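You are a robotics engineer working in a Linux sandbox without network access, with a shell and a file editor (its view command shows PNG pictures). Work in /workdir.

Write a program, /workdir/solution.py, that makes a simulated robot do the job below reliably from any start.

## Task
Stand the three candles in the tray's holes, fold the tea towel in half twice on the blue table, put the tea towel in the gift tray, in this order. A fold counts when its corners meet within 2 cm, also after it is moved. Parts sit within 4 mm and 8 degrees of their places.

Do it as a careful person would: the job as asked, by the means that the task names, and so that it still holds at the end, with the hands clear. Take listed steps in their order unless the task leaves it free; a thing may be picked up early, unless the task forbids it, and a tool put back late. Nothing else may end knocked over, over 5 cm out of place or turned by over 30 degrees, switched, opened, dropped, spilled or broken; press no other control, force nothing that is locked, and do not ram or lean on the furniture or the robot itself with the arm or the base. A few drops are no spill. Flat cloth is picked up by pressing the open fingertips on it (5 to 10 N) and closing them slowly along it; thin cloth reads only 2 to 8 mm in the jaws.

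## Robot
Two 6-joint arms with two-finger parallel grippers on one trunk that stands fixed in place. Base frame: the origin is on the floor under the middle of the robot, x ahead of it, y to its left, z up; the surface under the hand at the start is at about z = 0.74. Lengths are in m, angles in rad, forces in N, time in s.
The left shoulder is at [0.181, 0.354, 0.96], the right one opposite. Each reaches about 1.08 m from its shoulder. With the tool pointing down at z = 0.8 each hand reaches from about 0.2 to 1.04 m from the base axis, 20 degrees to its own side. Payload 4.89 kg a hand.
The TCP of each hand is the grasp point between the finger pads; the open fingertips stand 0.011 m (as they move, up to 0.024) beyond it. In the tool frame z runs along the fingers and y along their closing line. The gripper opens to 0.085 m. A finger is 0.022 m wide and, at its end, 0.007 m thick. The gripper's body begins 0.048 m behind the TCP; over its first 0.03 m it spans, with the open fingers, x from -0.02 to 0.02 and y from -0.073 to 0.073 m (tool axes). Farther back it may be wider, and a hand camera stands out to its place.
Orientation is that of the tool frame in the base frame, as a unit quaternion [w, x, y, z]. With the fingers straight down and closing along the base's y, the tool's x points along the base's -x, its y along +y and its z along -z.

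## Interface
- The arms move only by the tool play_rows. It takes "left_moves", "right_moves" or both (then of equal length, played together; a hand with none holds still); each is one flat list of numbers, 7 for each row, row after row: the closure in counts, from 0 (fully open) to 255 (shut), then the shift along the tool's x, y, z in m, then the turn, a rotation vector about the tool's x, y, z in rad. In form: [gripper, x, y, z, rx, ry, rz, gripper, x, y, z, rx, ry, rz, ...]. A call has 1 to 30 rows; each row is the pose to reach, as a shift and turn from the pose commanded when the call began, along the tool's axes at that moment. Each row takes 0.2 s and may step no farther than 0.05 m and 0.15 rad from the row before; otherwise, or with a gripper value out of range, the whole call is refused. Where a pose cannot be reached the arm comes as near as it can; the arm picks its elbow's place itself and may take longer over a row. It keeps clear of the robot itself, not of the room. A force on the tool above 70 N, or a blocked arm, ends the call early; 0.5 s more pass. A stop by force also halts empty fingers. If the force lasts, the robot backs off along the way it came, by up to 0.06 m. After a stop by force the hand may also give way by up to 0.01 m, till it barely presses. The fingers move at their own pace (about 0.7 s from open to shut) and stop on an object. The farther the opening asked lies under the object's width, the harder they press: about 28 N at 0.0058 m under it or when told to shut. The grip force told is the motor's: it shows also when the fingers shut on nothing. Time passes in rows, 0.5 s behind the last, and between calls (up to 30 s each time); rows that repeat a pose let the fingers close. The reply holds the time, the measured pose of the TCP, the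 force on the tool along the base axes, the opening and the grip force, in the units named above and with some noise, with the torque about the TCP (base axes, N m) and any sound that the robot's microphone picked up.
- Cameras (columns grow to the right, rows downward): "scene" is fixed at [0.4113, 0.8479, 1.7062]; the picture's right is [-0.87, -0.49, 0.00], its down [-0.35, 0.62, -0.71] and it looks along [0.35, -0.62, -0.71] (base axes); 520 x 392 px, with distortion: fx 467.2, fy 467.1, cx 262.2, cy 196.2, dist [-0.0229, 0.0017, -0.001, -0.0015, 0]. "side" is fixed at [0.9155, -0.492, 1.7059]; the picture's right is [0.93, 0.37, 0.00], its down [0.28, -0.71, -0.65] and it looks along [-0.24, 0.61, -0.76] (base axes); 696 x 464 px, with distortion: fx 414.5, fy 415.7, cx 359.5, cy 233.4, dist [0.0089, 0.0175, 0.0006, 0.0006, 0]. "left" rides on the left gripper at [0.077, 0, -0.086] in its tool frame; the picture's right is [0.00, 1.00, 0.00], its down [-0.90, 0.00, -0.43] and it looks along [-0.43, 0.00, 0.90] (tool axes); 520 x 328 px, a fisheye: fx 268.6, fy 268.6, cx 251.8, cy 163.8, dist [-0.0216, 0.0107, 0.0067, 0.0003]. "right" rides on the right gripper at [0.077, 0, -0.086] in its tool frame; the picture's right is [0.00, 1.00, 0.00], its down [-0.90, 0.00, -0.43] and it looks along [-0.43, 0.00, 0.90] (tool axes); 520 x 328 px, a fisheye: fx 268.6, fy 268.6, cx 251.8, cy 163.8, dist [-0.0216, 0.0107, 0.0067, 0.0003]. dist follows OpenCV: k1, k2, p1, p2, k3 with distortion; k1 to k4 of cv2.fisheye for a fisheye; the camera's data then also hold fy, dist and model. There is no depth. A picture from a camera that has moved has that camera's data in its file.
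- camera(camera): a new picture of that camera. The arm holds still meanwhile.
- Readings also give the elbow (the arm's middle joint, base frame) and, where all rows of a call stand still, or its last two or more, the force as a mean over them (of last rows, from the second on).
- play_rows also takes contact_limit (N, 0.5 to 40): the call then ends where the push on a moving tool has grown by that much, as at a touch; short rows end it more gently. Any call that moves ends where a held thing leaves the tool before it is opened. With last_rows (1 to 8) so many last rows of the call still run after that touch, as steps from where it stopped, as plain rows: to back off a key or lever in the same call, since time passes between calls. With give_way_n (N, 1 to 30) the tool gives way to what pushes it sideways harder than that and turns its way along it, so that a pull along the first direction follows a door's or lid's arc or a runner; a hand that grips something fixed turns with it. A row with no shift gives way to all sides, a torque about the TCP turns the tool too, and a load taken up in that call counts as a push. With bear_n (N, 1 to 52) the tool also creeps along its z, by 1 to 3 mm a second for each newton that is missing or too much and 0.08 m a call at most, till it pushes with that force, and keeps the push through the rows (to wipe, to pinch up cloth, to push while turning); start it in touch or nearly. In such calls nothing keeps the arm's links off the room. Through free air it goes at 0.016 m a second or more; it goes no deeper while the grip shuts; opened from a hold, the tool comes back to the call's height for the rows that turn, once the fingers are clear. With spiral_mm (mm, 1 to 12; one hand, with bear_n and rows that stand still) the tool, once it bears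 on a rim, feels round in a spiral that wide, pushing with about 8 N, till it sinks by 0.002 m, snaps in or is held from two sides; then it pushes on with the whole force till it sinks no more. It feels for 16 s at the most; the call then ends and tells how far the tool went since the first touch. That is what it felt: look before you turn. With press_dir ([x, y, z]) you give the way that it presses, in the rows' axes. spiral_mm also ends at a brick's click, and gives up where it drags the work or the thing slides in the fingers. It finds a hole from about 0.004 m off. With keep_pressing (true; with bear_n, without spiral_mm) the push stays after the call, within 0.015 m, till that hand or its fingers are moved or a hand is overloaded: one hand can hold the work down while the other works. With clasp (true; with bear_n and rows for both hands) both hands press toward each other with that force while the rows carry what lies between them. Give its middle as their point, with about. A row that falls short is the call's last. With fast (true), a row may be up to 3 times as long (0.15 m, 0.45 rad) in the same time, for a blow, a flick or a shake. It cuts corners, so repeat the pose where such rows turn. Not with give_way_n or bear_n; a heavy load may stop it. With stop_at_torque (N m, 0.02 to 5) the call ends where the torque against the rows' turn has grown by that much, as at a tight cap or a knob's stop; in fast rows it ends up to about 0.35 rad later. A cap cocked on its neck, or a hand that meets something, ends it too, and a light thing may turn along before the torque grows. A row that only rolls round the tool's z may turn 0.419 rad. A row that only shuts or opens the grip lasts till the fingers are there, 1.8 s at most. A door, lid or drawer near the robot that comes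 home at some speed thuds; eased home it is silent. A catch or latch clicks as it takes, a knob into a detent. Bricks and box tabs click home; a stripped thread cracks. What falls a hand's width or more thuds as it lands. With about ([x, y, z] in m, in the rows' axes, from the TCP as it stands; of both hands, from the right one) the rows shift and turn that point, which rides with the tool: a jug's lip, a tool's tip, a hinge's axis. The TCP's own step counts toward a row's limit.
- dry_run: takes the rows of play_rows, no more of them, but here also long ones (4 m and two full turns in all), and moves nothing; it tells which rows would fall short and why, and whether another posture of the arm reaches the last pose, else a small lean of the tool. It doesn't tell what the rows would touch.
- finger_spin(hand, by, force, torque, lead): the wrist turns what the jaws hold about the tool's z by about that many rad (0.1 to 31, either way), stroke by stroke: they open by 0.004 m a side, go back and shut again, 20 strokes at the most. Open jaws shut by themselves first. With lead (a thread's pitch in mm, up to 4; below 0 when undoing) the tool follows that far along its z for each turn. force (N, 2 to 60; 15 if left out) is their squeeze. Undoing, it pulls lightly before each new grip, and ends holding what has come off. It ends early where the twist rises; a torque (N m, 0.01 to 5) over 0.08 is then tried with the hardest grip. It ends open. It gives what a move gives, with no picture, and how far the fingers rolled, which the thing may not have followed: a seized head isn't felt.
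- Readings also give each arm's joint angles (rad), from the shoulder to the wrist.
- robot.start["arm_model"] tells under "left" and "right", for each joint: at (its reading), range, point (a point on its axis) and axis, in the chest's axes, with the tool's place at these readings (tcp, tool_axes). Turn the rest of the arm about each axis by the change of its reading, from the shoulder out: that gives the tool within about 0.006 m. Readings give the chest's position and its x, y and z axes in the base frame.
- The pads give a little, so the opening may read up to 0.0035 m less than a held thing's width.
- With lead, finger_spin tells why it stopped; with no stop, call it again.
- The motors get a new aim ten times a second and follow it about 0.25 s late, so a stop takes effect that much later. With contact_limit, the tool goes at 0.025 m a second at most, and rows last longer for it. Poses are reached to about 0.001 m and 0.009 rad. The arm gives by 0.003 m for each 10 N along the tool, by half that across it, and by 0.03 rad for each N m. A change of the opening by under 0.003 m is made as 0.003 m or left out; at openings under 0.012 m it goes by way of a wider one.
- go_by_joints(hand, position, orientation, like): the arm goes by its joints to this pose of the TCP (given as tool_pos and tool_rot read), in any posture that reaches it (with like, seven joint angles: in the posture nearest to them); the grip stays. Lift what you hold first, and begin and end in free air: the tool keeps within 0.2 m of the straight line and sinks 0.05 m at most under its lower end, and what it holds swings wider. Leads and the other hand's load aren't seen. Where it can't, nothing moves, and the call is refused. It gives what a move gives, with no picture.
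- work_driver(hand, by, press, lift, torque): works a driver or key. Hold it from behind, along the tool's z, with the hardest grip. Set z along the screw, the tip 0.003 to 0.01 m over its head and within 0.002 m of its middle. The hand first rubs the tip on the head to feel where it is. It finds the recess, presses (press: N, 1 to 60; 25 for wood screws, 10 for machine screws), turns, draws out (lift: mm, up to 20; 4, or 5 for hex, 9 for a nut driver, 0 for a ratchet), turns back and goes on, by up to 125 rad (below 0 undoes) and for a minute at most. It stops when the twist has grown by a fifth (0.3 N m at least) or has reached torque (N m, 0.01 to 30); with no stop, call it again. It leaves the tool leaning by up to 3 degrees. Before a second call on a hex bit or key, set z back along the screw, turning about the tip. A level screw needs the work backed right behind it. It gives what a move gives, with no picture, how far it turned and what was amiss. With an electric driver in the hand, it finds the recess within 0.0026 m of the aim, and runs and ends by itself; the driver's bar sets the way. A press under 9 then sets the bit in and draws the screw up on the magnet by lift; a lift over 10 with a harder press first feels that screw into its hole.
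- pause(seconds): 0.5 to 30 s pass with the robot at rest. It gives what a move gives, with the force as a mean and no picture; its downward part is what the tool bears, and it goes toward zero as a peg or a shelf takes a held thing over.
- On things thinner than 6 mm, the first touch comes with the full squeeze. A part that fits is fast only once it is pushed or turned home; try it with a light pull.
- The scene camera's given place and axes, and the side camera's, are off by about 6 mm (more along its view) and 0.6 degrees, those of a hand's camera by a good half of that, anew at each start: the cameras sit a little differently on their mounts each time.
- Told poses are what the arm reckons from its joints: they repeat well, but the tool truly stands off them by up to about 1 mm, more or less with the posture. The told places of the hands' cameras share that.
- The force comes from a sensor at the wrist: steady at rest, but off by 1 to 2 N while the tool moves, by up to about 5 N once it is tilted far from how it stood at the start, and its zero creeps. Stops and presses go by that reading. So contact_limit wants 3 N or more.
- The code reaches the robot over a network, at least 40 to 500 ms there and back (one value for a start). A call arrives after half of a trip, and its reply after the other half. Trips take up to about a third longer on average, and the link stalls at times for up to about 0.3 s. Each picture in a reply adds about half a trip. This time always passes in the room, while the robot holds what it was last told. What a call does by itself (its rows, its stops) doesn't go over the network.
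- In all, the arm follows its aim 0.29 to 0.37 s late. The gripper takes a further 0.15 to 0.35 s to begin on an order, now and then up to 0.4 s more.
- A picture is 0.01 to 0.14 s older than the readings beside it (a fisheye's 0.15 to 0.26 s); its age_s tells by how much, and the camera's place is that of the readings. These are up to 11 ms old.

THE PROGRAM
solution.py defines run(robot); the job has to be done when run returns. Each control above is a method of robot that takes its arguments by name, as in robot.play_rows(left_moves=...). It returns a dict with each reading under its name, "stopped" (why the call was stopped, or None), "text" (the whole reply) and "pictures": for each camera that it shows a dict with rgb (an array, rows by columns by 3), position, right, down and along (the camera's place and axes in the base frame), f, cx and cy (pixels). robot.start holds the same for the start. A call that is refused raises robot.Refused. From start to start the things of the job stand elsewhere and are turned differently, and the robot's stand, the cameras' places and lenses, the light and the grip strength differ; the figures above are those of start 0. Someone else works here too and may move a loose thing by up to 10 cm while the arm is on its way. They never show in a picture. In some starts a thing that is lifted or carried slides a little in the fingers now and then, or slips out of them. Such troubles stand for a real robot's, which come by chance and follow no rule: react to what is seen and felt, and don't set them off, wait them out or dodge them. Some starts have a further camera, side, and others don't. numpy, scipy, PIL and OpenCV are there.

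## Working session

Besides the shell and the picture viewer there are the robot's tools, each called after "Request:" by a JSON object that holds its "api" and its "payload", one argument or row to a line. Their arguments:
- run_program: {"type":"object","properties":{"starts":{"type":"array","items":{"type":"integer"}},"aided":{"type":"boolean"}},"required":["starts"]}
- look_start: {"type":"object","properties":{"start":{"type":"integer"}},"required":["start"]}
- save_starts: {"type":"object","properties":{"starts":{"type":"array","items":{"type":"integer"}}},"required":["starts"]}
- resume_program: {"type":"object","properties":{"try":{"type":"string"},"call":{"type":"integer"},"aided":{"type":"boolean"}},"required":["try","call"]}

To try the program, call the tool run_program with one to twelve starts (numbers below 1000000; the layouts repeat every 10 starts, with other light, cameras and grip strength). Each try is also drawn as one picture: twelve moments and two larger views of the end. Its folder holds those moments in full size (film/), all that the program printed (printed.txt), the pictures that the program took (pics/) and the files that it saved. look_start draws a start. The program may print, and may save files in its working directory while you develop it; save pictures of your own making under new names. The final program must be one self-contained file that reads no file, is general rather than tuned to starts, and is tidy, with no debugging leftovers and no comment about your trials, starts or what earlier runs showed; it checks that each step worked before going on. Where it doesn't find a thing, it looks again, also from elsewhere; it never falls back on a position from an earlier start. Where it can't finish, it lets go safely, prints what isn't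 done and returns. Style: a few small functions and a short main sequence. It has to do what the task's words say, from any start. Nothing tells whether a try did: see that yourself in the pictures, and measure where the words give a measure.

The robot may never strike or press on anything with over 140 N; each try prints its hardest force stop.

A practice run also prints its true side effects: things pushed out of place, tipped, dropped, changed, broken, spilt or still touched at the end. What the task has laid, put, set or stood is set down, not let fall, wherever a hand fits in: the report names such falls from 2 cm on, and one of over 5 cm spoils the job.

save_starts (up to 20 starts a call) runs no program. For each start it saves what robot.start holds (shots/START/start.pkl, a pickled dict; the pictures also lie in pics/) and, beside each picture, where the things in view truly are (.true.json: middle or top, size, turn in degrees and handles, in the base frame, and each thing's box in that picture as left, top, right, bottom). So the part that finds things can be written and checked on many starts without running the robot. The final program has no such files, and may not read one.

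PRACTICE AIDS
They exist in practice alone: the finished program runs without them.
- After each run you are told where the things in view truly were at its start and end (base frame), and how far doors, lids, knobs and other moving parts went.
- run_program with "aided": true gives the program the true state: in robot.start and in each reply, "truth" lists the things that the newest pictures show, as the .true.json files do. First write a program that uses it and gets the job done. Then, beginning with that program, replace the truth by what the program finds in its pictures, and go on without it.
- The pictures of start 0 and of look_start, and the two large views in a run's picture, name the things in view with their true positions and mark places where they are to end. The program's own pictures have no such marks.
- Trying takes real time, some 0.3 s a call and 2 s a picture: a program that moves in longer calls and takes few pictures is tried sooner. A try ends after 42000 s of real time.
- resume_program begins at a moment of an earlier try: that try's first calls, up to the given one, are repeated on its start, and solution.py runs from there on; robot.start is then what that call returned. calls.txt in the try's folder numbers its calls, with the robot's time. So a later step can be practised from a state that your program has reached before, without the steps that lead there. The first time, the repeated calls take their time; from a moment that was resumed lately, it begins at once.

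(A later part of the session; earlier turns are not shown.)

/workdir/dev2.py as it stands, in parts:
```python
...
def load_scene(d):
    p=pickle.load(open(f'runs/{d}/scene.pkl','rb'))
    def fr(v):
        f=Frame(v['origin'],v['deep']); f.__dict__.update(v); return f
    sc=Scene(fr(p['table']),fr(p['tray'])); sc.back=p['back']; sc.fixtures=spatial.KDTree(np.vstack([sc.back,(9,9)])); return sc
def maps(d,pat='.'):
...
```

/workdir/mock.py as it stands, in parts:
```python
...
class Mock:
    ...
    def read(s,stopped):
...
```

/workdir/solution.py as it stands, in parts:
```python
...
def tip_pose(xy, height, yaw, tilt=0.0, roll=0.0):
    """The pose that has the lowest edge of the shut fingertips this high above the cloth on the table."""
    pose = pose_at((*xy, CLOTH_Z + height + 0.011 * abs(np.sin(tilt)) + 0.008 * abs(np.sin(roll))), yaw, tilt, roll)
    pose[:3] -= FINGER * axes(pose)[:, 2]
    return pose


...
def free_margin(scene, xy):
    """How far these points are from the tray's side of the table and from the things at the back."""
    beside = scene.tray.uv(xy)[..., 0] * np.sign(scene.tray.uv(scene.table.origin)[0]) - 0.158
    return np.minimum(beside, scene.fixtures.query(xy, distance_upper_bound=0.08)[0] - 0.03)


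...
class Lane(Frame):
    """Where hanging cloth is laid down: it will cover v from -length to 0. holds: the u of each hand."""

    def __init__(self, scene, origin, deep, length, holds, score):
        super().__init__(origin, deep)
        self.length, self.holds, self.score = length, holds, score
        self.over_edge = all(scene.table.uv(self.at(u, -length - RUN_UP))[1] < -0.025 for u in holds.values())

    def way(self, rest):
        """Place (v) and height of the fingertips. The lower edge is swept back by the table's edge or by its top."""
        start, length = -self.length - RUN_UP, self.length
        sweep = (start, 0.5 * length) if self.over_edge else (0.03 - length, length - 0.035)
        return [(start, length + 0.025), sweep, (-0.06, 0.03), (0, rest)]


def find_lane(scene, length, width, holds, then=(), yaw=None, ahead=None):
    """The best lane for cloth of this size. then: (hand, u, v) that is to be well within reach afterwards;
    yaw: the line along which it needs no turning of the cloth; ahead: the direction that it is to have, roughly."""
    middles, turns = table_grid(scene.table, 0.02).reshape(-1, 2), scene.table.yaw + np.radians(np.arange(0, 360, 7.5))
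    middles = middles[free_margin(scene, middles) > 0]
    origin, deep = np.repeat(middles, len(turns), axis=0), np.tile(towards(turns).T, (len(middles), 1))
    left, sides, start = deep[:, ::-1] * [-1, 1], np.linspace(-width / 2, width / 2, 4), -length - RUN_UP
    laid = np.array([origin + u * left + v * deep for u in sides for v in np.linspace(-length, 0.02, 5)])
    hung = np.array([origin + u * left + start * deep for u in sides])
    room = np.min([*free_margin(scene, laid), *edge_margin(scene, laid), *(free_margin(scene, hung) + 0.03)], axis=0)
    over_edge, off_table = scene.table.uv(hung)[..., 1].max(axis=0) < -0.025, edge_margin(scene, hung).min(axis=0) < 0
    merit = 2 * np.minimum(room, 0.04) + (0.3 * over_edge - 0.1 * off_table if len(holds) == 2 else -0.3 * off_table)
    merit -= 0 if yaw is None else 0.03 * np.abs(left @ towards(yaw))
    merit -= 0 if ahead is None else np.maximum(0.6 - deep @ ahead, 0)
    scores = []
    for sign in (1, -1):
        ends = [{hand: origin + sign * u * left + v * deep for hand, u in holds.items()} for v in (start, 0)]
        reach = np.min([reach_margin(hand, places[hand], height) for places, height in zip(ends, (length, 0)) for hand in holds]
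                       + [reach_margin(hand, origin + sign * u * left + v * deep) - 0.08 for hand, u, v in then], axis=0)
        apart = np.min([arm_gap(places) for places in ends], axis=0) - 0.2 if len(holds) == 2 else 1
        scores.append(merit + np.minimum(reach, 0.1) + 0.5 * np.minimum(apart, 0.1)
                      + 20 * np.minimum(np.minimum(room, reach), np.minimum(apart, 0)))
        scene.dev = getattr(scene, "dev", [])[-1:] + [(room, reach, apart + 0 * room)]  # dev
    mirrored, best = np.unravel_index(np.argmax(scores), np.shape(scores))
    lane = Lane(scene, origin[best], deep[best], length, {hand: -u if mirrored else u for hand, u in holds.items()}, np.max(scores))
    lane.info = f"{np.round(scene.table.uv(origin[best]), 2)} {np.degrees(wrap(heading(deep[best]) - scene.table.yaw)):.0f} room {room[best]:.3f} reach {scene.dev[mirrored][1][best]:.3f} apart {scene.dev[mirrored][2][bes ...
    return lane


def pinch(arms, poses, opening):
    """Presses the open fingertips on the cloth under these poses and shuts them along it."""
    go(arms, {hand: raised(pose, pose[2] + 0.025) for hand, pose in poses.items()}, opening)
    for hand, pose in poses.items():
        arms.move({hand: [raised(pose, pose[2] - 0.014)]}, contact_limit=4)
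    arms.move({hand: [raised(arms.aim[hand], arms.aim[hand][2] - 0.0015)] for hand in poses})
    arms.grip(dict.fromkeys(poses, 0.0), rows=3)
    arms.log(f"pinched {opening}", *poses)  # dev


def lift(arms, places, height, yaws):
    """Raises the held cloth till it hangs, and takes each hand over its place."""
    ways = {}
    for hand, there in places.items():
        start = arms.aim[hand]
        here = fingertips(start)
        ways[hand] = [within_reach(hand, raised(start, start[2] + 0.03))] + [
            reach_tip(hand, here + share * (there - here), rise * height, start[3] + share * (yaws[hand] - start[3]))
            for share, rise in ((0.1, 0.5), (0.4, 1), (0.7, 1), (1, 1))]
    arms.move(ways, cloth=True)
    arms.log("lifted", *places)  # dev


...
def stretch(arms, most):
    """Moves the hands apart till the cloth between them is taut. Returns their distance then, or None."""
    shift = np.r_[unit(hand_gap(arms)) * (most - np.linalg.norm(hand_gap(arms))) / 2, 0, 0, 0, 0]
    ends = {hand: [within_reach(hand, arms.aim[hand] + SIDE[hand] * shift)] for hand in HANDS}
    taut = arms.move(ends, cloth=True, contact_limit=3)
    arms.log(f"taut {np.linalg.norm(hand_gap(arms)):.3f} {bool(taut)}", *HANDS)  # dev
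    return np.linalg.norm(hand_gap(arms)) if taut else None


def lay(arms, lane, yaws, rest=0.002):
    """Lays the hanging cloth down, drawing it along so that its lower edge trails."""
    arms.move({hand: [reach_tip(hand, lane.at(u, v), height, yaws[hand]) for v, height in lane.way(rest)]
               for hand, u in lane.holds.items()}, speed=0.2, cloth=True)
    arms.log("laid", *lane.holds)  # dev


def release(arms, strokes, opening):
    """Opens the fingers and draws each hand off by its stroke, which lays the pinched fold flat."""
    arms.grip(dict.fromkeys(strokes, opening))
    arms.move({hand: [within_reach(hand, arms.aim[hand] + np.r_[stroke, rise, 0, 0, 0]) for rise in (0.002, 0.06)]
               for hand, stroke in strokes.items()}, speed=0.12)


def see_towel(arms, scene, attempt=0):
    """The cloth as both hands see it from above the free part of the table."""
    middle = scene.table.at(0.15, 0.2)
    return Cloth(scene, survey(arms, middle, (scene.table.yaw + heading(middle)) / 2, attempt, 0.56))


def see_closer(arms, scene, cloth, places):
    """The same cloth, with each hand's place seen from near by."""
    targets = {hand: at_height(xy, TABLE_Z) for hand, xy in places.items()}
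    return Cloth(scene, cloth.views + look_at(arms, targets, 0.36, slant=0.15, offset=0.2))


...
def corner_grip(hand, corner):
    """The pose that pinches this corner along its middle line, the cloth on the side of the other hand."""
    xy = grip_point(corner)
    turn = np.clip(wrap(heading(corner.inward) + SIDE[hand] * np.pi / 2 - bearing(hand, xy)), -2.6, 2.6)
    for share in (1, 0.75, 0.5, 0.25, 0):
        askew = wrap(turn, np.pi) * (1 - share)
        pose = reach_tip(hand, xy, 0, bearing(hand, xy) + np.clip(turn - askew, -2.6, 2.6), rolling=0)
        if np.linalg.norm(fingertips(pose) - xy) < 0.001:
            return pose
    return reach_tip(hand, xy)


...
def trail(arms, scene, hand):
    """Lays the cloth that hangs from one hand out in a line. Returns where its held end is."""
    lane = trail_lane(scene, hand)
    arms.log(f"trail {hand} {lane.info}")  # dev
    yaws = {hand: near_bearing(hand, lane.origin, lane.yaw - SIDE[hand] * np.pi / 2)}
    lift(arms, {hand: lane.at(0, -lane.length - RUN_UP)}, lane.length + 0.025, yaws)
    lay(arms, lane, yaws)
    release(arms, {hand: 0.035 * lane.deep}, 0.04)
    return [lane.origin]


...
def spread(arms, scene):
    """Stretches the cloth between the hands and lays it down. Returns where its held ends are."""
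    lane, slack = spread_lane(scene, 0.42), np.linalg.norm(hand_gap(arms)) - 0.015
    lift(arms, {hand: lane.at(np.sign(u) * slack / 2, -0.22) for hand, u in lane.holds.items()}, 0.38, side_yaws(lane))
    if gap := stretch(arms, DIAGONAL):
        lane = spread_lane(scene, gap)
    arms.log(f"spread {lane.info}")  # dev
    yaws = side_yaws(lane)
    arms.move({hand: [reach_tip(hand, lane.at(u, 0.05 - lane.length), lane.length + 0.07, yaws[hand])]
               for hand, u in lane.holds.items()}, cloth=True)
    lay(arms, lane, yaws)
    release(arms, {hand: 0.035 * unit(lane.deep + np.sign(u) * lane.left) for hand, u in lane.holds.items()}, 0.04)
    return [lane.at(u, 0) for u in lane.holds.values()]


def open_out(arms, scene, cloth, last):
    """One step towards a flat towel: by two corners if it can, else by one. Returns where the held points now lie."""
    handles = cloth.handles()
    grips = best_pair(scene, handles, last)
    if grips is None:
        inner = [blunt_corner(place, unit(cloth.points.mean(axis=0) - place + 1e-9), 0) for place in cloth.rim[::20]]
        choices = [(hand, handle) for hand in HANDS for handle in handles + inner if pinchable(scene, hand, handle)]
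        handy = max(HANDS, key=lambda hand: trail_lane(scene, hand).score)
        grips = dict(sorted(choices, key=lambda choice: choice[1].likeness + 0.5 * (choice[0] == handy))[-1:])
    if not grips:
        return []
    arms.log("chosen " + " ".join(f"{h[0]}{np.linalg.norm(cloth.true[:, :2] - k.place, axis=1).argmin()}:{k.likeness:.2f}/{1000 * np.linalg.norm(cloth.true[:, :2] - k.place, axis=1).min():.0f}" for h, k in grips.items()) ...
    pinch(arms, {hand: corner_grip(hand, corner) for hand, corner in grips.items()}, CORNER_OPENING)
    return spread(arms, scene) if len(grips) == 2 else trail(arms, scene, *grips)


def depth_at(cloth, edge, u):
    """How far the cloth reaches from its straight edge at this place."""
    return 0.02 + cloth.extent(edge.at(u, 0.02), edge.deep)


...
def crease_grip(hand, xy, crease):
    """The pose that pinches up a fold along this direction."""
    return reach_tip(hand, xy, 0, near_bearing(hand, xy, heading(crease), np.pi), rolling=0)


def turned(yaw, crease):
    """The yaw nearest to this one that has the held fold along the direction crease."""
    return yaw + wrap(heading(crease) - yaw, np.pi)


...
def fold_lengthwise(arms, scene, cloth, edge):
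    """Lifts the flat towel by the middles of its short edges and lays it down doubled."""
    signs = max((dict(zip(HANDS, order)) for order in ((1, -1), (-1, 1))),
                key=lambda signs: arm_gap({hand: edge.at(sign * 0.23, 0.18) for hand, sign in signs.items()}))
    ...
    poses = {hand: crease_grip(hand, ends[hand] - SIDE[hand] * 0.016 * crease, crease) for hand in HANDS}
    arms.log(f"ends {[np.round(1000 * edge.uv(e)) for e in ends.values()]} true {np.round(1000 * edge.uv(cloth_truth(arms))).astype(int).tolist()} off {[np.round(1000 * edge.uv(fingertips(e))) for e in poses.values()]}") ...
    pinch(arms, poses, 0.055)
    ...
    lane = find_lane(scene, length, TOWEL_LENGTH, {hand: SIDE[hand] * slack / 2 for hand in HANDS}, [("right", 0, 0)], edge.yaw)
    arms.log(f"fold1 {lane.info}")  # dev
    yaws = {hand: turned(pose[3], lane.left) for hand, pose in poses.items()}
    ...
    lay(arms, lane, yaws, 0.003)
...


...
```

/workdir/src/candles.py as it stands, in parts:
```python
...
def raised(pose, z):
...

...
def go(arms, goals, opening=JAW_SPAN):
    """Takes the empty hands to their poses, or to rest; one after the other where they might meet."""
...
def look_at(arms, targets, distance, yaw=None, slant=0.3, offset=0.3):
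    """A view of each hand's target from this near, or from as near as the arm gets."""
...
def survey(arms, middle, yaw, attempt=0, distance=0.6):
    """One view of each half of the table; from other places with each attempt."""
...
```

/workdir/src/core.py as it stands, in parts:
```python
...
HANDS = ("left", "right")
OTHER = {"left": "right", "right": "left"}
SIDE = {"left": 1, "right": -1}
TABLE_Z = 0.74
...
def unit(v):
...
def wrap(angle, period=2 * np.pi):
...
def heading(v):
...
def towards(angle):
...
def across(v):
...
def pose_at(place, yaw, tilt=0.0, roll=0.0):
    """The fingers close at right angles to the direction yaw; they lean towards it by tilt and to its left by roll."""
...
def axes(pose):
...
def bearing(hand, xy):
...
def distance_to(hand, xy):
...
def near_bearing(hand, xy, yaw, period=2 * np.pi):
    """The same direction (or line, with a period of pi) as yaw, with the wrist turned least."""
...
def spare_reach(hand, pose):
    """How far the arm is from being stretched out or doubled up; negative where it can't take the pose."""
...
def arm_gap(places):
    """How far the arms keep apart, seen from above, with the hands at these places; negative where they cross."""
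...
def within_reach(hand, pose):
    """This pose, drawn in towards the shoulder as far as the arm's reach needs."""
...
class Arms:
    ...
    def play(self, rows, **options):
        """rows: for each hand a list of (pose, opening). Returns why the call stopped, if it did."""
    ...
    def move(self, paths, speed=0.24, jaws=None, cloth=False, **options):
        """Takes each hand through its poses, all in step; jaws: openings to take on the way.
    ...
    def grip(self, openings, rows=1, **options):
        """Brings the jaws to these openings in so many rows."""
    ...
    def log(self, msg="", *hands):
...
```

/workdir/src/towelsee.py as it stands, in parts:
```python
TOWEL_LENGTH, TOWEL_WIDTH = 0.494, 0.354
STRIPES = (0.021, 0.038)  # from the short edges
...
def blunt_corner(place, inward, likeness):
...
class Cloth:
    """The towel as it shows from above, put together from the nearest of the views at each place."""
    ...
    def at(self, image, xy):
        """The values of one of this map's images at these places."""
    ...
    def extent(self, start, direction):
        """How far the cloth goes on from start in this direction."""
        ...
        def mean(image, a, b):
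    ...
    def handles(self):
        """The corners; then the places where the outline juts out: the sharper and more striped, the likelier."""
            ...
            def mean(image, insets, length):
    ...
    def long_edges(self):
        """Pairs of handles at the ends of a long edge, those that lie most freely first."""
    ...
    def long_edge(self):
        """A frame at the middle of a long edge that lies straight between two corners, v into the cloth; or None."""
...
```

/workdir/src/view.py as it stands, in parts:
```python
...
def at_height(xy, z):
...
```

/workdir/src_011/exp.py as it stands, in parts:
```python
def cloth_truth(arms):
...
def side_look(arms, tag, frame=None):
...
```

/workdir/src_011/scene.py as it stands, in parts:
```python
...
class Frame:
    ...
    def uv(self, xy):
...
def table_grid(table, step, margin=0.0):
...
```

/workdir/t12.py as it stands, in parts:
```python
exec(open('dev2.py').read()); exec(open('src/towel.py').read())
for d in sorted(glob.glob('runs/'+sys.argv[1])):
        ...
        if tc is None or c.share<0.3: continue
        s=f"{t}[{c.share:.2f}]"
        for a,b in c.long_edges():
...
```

```bash
cd /workdir; cat > src/towel.py <<'EOF'


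FINGER = 0.0245  # the shut fingertips beyond the grasp point
CLOTH_Z = TABLE_Z + 0.001
DIAGONAL = np.hypot(TOWEL_LENGTH, TOWEL_WIDTH)
RUN_UP = 0.1  # how much farther than its length the cloth is drawn while it is laid


def tip_pose(xy, height, yaw, tilt=0.0, roll=0.0):
    """The pose that has the lowest edge of the shut fingertips this high above the cloth on the table."""
    pose = pose_at((*xy, CLOTH_Z + height + 0.011 * abs(np.sin(tilt)) + 0.008 * abs(np.sin(roll))), yaw, tilt, roll)
    pose[:3] -= FINGER * axes(pose)[:, 2]
    return pose


def fingertips(pose):
    return (pose[:3] + FINGER * axes(pose)[:, 2])[:2]


def finger_retreat(opening):
    """How much shorter the fingers are at this opening than when shut."""
    return 1.6 * opening ** 2


def reach_tip(hand, xy, height, yaw, tilt=None, roll=None):
    """The pose with the fingertips at this point. What isn't given of tilt and roll is as small as the reach allows."""
    free = np.array([tilt is None, roll is None])
    helpful = unit(free * towards(bearing(hand, xy) - yaw + 1e-9)) * np.sign(distance_to(hand, xy) - 0.5)
    poses = (tip_pose(xy, height, yaw, *np.where(free, lean * helpful, (tilt or 0, roll or 0)))
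             for lean in np.arange(0, 0.6 + min(7 * height, 0.7), 0.05))
    return within_reach(hand, max(poses, key=lambda pose: min(spare_reach(hand, pose), 0.01)))


def reach_margin(hand, xy, height=0.0):
    """Roughly how much farther out or in the fingertips could go at this height above the table."""
    distance = distance_to(hand, xy)
    return np.minimum(np.interp(height, [0, 0.1, 0.35, 0.62], [1.04, 1.09, 1.09, 1.0]) - distance, distance - 0.3)


def free_margin(scene, xy):
    """How far these points are from the tray's side of the table and from the things at the back."""
    beside = scene.tray.uv(xy)[..., 0] * np.sign(scene.tray.uv(scene.table.origin)[0]) - 0.158
    return np.minimum(beside, scene.fixtures.query(xy, distance_upper_bound=0.08)[0] - 0.03)


def edge_margin(scene, xy):
    u, v = np.moveaxis(scene.table.uv(xy), -1, 0)
    return np.minimum(scene.table.length / 2 - np.abs(u), np.minimum(v, scene.table.depth - v)) - 0.012


class Lane(Frame):
    """Where hanging cloth is laid down: it will cover v from -length to 0. holds: the u of each hand."""

    def __init__(self, origin, deep, length, holds, over_edge, score=0.0):
        super().__init__(origin, deep)
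        self.length, self.holds, self.over_edge, self.score = length, holds, over_edge, score

    def way(self, rest, sweep):
        """Place (v) and height of the fingertips. The lower edge is swept back by the table's edge or by its top."""
        start, length = -self.length - RUN_UP, self.length
        touch = (start, sweep) if self.over_edge else (0.03 - length, length - 0.035)
        return [(start, length + 0.025), touch, (-0.06, 0.03), (0, rest)]


def find_lane(scene, length, width, holds, then=(), yaw=None, ahead=None, over_edge=0.3):
    """The best lane for cloth of this size. then: (hand, u, v) that is to be well within reach afterwards;
    yaw: the line along which it needs no turning of the cloth; ahead: the direction that it is to have, roughly;
    over_edge: the merit of drawing the cloth up over the table's near edge."""
    middles, turns = table_grid(scene.table, 0.02).reshape(-1, 2), scene.table.yaw + np.radians(np.arange(0, 360, 7.5))
    middles = middles[free_margin(scene, middles) > 0]
    origin, deep = np.repeat(middles, len(turns), axis=0), np.tile(towards(turns).T, (len(middles), 1))
    left, sides, start = deep[:, ::-1] * [-1, 1], np.linspace(-width / 2, width / 2, 4), -length - RUN_UP
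    laid = np.array([origin + u * left + v * deep for u in sides for v in np.linspace(-length, 0.02, 5)])
    hung = np.array([origin + u * left + start * deep for u in sides])
    room = np.min([*free_margin(scene, laid), *edge_margin(scene, laid), *(free_margin(scene, hung) + 0.03)], axis=0)
    beyond = scene.table.uv(hung)[..., 1].max(axis=0) < -0.045
    merit = 2 * np.minimum(room, 0.03) + np.where(beyond, over_edge, -0.3 * (edge_margin(scene, hung).min(axis=0) < 0))
    merit -= 0 if yaw is None else 0.03 * np.abs(left @ towards(yaw))
    merit -= 0 if ahead is None else np.maximum(0.6 - deep @ ahead, 0)
    scores = []
    for sign in (1, -1):
        ends = [{hand: origin + sign * u * left + v * deep for hand, u in holds.items()} for v in (start, 0)]
        reach = np.min([reach_margin(hand, places[hand], height) for places, height in zip(ends, (length, 0)) for hand in holds]
                       + [reach_margin(hand, origin + sign * u * left + v * deep) - 0.08 for hand, u, v in then], axis=0)
        apart = np.min([arm_gap(places) for places in ends], axis=0) - 0.2 if len(holds) == 2 else 1
        scores.append(merit + np.minimum(reach, 0.1) + 0.5 * np.minimum(apart, 0.1)
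                      + 20 * np.minimum(np.minimum(room, reach), np.minimum(apart, 0)))
        scene.dev = getattr(scene, "dev", [])[-1:] + [(room, reach, apart + 0 * room)]  # dev
    mirrored, best = np.unravel_index(np.argmax(scores), np.shape(scores))
    lane = Lane(origin[best], deep[best], length, {hand: -u if mirrored else u for hand, u in holds.items()}, beyond[best], np.max(scores))
    lane.info = f"{np.round(scene.table.uv(origin[best]), 2)} {np.degrees(wrap(heading(deep[best]) - scene.table.yaw)):.0f} room {room[best]:.3f} reach {scene.dev[mirrored][1][best]:.3f} apart {scene.dev[mirrored][2][best]:.2f} edge {lane.over_edge}"  # dev
    return lane


def press_on(arms, poses, opening):
    """Sets the open fingertips down on the cloth under these poses."""
    go(arms, {hand: raised(pose, pose[2] + 0.025) for hand, pose in poses.items()}, opening)
    for hand, pose in poses.items():
        arms.move({hand: [raised(pose, pose[2] - 0.016)]}, contact_limit=4)


def pinch(arms, poses, opening):
    """Presses the open fingertips on the cloth under these poses and shuts them along it."""
    press_on(arms, poses, opening)
    rise = max(finger_retreat(opening) - 0.006, 0)
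    stages = [(0, opening), (0.55, 2 * opening / 3), (0.9, opening / 3), (1, 0.0)]
    arms.play({hand: [(raised(arms.aim[hand], arms.aim[hand][2] - 0.0015 + share * rise), width) for share, width in stages[:1]]
               for hand in poses})
    arms.play({hand: [(raised(arms.aim[hand], arms.aim[hand][2] + share * rise), width) for share, width in stages[1:]]
               for hand in poses})
    arms.log(f"pinched {opening}", *poses)  # dev


def lift(arms, places, height, yaws, tilt=None):
    """Raises the held cloth till it hangs, and takes each hand over its place."""
    ways = {}
    for hand, there in places.items():
        start = arms.aim[hand]
        here = fingertips(start)
        ways[hand] = [within_reach(hand, raised(start, start[2] + 0.03))] + [
            reach_tip(hand, here + share * (there - here), rise * height, start[3] + share * (yaws[hand] - start[3]), tilt)
            for share, rise in ((0.1, 0.5), (0.4, 1), (0.7, 1), (1, 1))]
    arms.move(ways, cloth=True)
    arms.log("lifted", *places)  # dev


def hand_gap(arms):
    return fingertips(arms.pose("left")) - fingertips(arms.pose("right"))


def stretch(arms, most):
    """Moves the hands apart till the cloth between them is taut. Returns their distance then, or None."""
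    shift = np.r_[unit(hand_gap(arms)) * (most - np.linalg.norm(hand_gap(arms))) / 2, 0, 0, 0, 0]
    ends = {hand: [within_reach(hand, arms.aim[hand] + SIDE[hand] * shift)] for hand in HANDS}
    taut = arms.move(ends, cloth=True, contact_limit=3)
    arms.log(f"taut {np.linalg.norm(hand_gap(arms)):.3f} {bool(taut)}", *HANDS)  # dev
    return np.linalg.norm(hand_gap(arms)) if taut else None


def lay(arms, lane, way, yaws, tilt=None, speed=0.2):
    """Lays the hanging cloth down, drawing it along so that its lower edge trails."""
    arms.move({hand: [reach_tip(hand, lane.at(u, v), height, yaws[hand], tilt) for v, height in way]
               for hand, u in lane.holds.items()}, speed, cloth=True)
    arms.log("laid", *lane.holds)  # dev


def release(arms, strokes, opening=0.04):
    """Opens the fingers and draws each hand off by its stroke, which lays the pinched fold flat."""
    arms.grip(dict.fromkeys(strokes, opening))
    arms.move({hand: [within_reach(hand, arms.aim[hand] + np.r_[stroke, rise, 0, 0, 0]) for rise in (0.002, 0.06)]
               for hand, stroke in strokes.items()}, speed=0.12)


def see_towel(arms, scene, attempt=0):
    """The cloth as both hands see it from above the free part of the table."""
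    middle = scene.table.at(0.15, 0.2)
    return Cloth(scene, survey(arms, middle, (scene.table.yaw + heading(middle)) / 2, attempt, 0.56))


def see_closer(arms, scene, cloth, places):
    """The same cloth, with each hand's place seen from near by."""
    targets = {hand: at_height(xy, TABLE_Z) for hand, xy in places.items()}
    return Cloth(scene, cloth.views + look_at(arms, targets, 0.36, slant=0.15, offset=0.2))


CORNER_INSET, CORNER_OPENING = 0.04, 0.06


def grip_point(corner):
    return corner.place + CORNER_INSET * corner.inward


def pinchable(scene, hand, corner):
    xy = grip_point(corner)
    return reach_margin(hand, xy) > -0.015 and edge_margin(scene, xy) > 0.015 and free_margin(scene, xy) > -0.02


def corner_grip(hand, corner):
    """The pose that pinches this corner along its middle line, the cloth on the side of the other hand."""
    xy = grip_point(corner)
    turn = np.clip(wrap(heading(corner.inward) + SIDE[hand] * np.pi / 2 - bearing(hand, xy)), -2.6, 2.6)
    for share in (1, 0.75, 0.5, 0.25, 0):
        askew = wrap(turn, np.pi) * (1 - share)
        pose = reach_tip(hand, xy, 0, bearing(hand, xy) + np.clip(turn - askew, -2.6, 2.6), roll=0)
        if np.linalg.norm(fingertips(pose) - xy) < 0.001:
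            return pose
    return reach_tip(hand, xy, 0, bearing(hand, xy), roll=0)


def share_out(scene, pairs):
    """The first of these pairs of handles that the two hands can pinch together, by hands; or None."""
    for pair in pairs:
        for grips in (dict(zip(HANDS, pair)), dict(zip(HANDS, pair[::-1]))):
            if (all(pinchable(scene, hand, corner) for hand, corner in grips.items())
                    and arm_gap({hand: grip_point(corner) for hand, corner in grips.items()}) > 0.2):
                return grips
    return None


def far_pairs(handles):
    """Pairs of handles that lie far apart, the likeliest to be corners first."""
    def length(pair):
        return np.linalg.norm(pair[0].place - pair[1].place)

    pairs = [pair for pair in itertools.combinations(handles, 2) if length(pair) > 0.38]
    return sorted(pairs, key=lambda pair: -pair[0].likeness - pair[1].likeness - 3 * min(length(pair), 0.52))


def single_grip(scene, cloth):
    """The likeliest corner that a hand can pinch, or else any place on the cloth's outline; by hand."""
    inner = [blunt_corner(place, unit(cloth.points.mean(axis=0) - place + 1e-9), 0) for place in cloth.rim[::20]]
    choices = [(hand, handle) for handle in cloth.handles() + inner for hand in HANDS if pinchable(scene, hand, handle)]
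    handy = max(HANDS, key=lambda hand: trail_lane(scene, hand).score)
    return dict(sorted(choices, key=lambda choice: choice[1].likeness + 0.5 * (choice[0] == handy))[-1:])


def trail_lane(scene, hand):
    return find_lane(scene, DIAGONAL - 0.04, 0.16, {hand: 0}, [(OTHER[hand], 0, -0.55)],
                     ahead=np.array([0, SIDE[hand]]), over_edge=-0.3)


def trail(arms, scene, hand):
    """Lays the cloth that hangs from one hand out in a line. Returns where its held end is."""
    lane = trail_lane(scene, hand)
    arms.log(f"trail {hand} {lane.info}")  # dev
    yaws = {hand: near_bearing(hand, lane.origin, lane.yaw - SIDE[hand] * np.pi / 2)}
    lift(arms, {hand: lane.at(0, -lane.length - RUN_UP)}, lane.length + 0.025, yaws)
    lay(arms, lane, lane.way(0.002, lane.length / 2), yaws)
    release(arms, {hand: 0.035 * lane.deep})
    return [lane.origin]


def spread_lane(scene, length, gap):
    """The lane for cloth that hangs this far down from two points this far apart."""
    return find_lane(scene, length, gap + 0.09, {hand: SIDE[hand] * (gap - 0.008) / 2 for hand in HANDS},
                     [(hand, SIDE[hand] * min(gap, 0.45) / 2, -length) for hand in HANDS])


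def side_yaws(lane):
    return dict.fromkeys(HANDS, heading(-across(lane.left * np.sign(lane.holds["left"]))))


def spread(arms, scene, length):
    """Stretches the cloth between the hands and lays it down. Returns where its held ends are."""
    lane, slack = spread_lane(scene, length, 0.42), np.linalg.norm(hand_gap(arms)) - 0.015
    lift(arms, {hand: lane.at(np.sign(u) * slack / 2, -0.22) for hand, u in lane.holds.items()}, 0.38, side_yaws(lane))
    if gap := stretch(arms, DIAGONAL - 0.03):
        lane = spread_lane(scene, length, gap)
    arms.log(f"spread {lane.info}")  # dev
    way = [(0.05 - length, length + 0.07), *lane.way(0.002, length / 2)]
    lay(arms, lane, way, side_yaws(lane))
    release(arms, {hand: 0.035 * unit(lane.deep + np.sign(u) * lane.left) for hand, u in lane.holds.items()})
    return [lane.at(u, 0) for u in lane.holds.values()]


def open_out(arms, scene, cloth, last):
    """One step towards a flat towel: by a long edge, else by the ends of a trail, else by one corner.
    last: where the points lie that were held in the step before; returns those of this step."""
    def held_last(corner):
        return any(np.linalg.norm(corner.place - place) < 0.1 for place in last)

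    edges = [pair for pair in cloth.long_edges() if cloth.share > 0.45 and not all(map(held_last, pair))]
    by_edge = share_out(scene, edges)
    grips = by_edge or (len(last) == 1 and share_out(scene, far_pairs(cloth.handles()))) or single_grip(scene, cloth)
    if not grips:
        return []
    arms.log(f"chosen {'E' if by_edge else ''}" + " ".join(f"{h[0]}{np.linalg.norm(cloth.true[:, :2] - k.place, axis=1).argmin()}:{k.likeness:.2f}/{1000 * np.linalg.norm(cloth.true[:, :2] - k.place, axis=1).min():.0f}" for h, k in grips.items()))  # dev
    pinch(arms, {hand: corner_grip(hand, corner) for hand, corner in grips.items()}, CORNER_OPENING)
    return spread(arms, scene, 0.33 if by_edge else 0.3) if len(grips) == 2 else trail(arms, scene, *grips)


def depth_at(cloth, edge, u):
    """How far the cloth reaches from its straight edge at this place."""
    return 0.02 + cloth.extent(edge.at(u, 0.02), edge.deep)


def end_at(cloth, edge, sign, v):
    """The point of the towel's short edge on this side that is this far from its straight long edge."""
    return edge.at(sign * (0.15 + cloth.extent(edge.at(sign * 0.15, v), sign * edge.left)), v)


def flat_edge(cloth):
    """The straight long edge of the towel if more than the half next to it lies flat, with its stripes in view."""
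    edge = cloth.long_edge()
    if edge is None or depth_at(cloth, edge, 0) < 0.235:
        return None
    insets = np.arange(0.004, 0.058, 0.002)
    for sign, v in itertools.product((1, -1), (0.06, 0.12, 0.17, 0.2)):
        end = end_at(cloth, edge, sign, v)
        red = cloth.at(cloth.red, end - sign * np.outer(insets, edge.left))
        cloth.dev = getattr(cloth, "dev", []) + [(round(1000 * abs(edge.uv(end)[0])), round(float(red.sum()), 1), round(1000 * red @ insets / (red.sum() + 1e-9)))]  # dev
        if (abs(sign * edge.uv(end)[0] - TOWEL_LENGTH / 2) > 0.03 or red.sum() < 4
                or abs(red @ insets / red.sum() - np.mean(STRIPES)) > 0.007):
            return None
    return edge


def crease_grip(hand, xy, crease):
    """The pose that pinches up a fold along this direction."""
    return reach_tip(hand, xy, 0, near_bearing(hand, xy, heading(crease), np.pi), roll=0)


def turned(yaw, crease):
    """The yaw nearest to this one that has the held fold along the direction crease."""
    return yaw + wrap(heading(crease) - yaw, np.pi)


def fold_lengthwise(arms, scene, cloth, edge):
    """Lifts the flat towel by the middles of its short edges and lays it down doubled. Returns the lane, or None."""
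    signs = max((dict(zip(HANDS, order)) for order in ((1, -1), (-1, 1))),
                key=lambda signs: arm_gap({hand: edge.at(sign * 0.23, 0.18) for hand, sign in signs.items()}))
    cloth = see_closer(arms, scene, cloth, {hand: edge.at(sign * 0.22, 0.1) for hand, sign in signs.items()})
    edge = cloth.long_edge()
    if edge is None:
        return None
    ends = {hand: end_at(cloth, edge, sign, TOWEL_WIDTH / 2) for hand, sign in signs.items()}
    crease = unit(ends["left"] - ends["right"])
    poses = {hand: crease_grip(hand, ends[hand] - SIDE[hand] * 0.016 * crease, crease) for hand in HANDS}
    arms.log(f"ends {[np.round(1000 * edge.uv(e)) for e in ends.values()]} true {np.round(1000 * edge.uv(cloth_truth(arms))).astype(int).tolist()} off {[np.round(1000 * edge.uv(fingertips(e))) for e in poses.values()]}")  # dev
    if any(abs(edge.uv(fingertips(pose))[1] - TOWEL_WIDTH / 2) > 0.003 for pose in poses.values()):
        return None
    pinch(arms, poses, 0.055)
    side_look(arms, "pinch1", edge)  # dev
    length, slack = TOWEL_WIDTH / 2 - 0.022, np.linalg.norm(hand_gap(arms)) - 0.006
    lane = find_lane(scene, length, TOWEL_LENGTH, {hand: SIDE[hand] * slack / 2 for hand in HANDS}, [("right", 0, 0)], edge.yaw)
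    arms.log(f"fold1 {lane.info}")  # dev
    yaws = {hand: turned(pose[3], lane.left) for hand, pose in poses.items()}
    lift(arms, {hand: lane.at(u, 0.03 - length) for hand, u in lane.holds.items()}, length + 0.06, yaws)
    gap = stretch(arms, TOWEL_LENGTH + 0.01) or slack
    side_look(arms, "hung1", lane)  # dev
    lane.holds = {hand: np.sign(u) * (gap - 0.005) / 2 for hand, u in lane.holds.items()}
    lay(arms, lane, lane.way(0.003, length / 2), yaws)
    side_look(arms, "laid1", lane)  # dev
    release(arms, dict.fromkeys(HANDS, 0.005 * lane.deep))
    return lane
EOF
cat > t15.py <<'EOF'
exec(open('dev2.py').read()); exec(open('src/towel.py').read())
for d in sorted(glob.glob('runs/'+sys.argv[1])):
    d=d[5:]
    if not os.path.exists(f'runs/{d}/scene.pkl'): continue
    for t,c,tc,sc in maps(d,r's[1-9]'):
        E=c.long_edge()
        if E is not None and tc is not None:
            ok=flat_edge(c) is not None
            print(d[9:],t,f"{c.share:.2f}",ok,round(1000*depth_at(c,E,0)),str(getattr(c,'dev','')).replace(', ',',').replace('),(',' '), np.round(1000*E.uv(tc)[:,1]).astype(int).tolist())
EOF
python3 t15.py '01[01]*'
```

```text
50 s4 0.66 False 234  [-16, 353, -1, 1]
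52 s5 0.86 False 312 [(246,9.7,33 246,9.2,32 244,7.9,28 240,7.5,22)] [159, 322, 1, 2]
53 s7 0.86 True 302 [(244,9.9,30 238,9.9,30 235,10.6,31 232,10.5,31 249,10.1,33 245,10.4,33 242,10.7,33 241,11.0,33)] [350, 241, 3, 1]
54 s7 0.62 False 249 [(240,11.8,37)] [38, 128, 154, 177]
55 s3 0.87 True 301 [(239,10.1,33 234,10.1,32 234,10.5,33 234,10.3,32 246,9.7,30 242,10.1,30 239,10.6,31 237,10.2,31)] [1, 1, 279, 302]
57 s3 0.87 True 311 [(243,9.7,32 240,9.4,32 236,10.2,32 232,10.4,31 244,10.1,30 243,10.8,30 242,10.7,30 242,11.3,30)] [2, 3, 274, 271]
57 s5 0.34 False 130  [66, 84, 7, 66]
57 s6 0.73 False 248 [(247,9.9,32 247,9.4,33 249,9.3,41)] [140, 182, 2, 1]
59 s4 0.39 False 113  [121, 71, 151, 218]
60 s6 0.76 True 258 [(242,8.9,32 236,8.4,33 230,7.8,33 224,8.7,32 240,10.8,30 233,11.3,31 227,10.7,30 244,11.0,26)] [-4, -2, 181, 237]
60 s7 0.88 True 301 [(247,8.2,31 244,8.5,32 243,7.2,32 242,8.8,32 248,10.4,30 246,10.7,29 245,11.2,29 245,11.1,30)] [317, 259, -5, 0]
62 s3 0.75 False 261 [(247,10.0,32 244,10.0,33 242,9.9,33 241,10.4,34 244,10.8,30 243,10.9,30 240,9.5,41)] [353, 75, 1, 2]
62 s4 0.86 True 300 [(245,8.8,33 239,8.1,32 237,7.9,33 236,8.6,33 244,10.2,30 243,10.7,29 243,11.2,29 242,10.3,29)] [3, 1, 278, 279]
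61 s3 0.76 True 271 [(241,10.5,33 239,10.1,32 238,10.2,33 235,10.2,33 240,9.5,28 250,7.8,24 247,10.9,33 243,11.2,32)] [-1, 0, 214, 225]
63 s3 0.88 True 306 [(245,9.5,33 242,10.3,33 239,10.3,33 237,10.3,33 248,7.1,31 245,8.1,30 244,8.7,30 243,8.8,30)] [0, 0, 341, 243]
66 s2 0.62 False 213  [259, 22, 3, 4]
66 s3 0.77 False 271 [(238,9.8,32 230,9.9,32 224,10.7,34 219,10.3,33 237,10.2,30 229,10.7,29 223,11.1,30 218,6.8,42)] [5, 4, 272, 265]
66 s8 0.77 False 269 [(239,10.1,32 235,10.6,33 232,10.7,34 230,10.6,34 239,10.5,29 232,11.3,32 224,11.0,32 217,9.3,27)] [0, 5, 233, 250]
68 s3 0.86 True 298 [(246,9.1,32 246,9.3,33 245,9.6,34 245,9.8,33 250,10.5,31 248,10.7,31 247,10.7,31 247,10.6,31)] [-1, 1, 285, 211]
71 s4 0.56 False 156  [-124, 263, -2, -2]
72 s8 0.78 False 267 [(247,10.0,31 241,10.2,31 239,11.2,32 237,11.1,33 240,10.6,31 231,9.5,27 224,8.1,22)] [255, 207, 4, 2]
```

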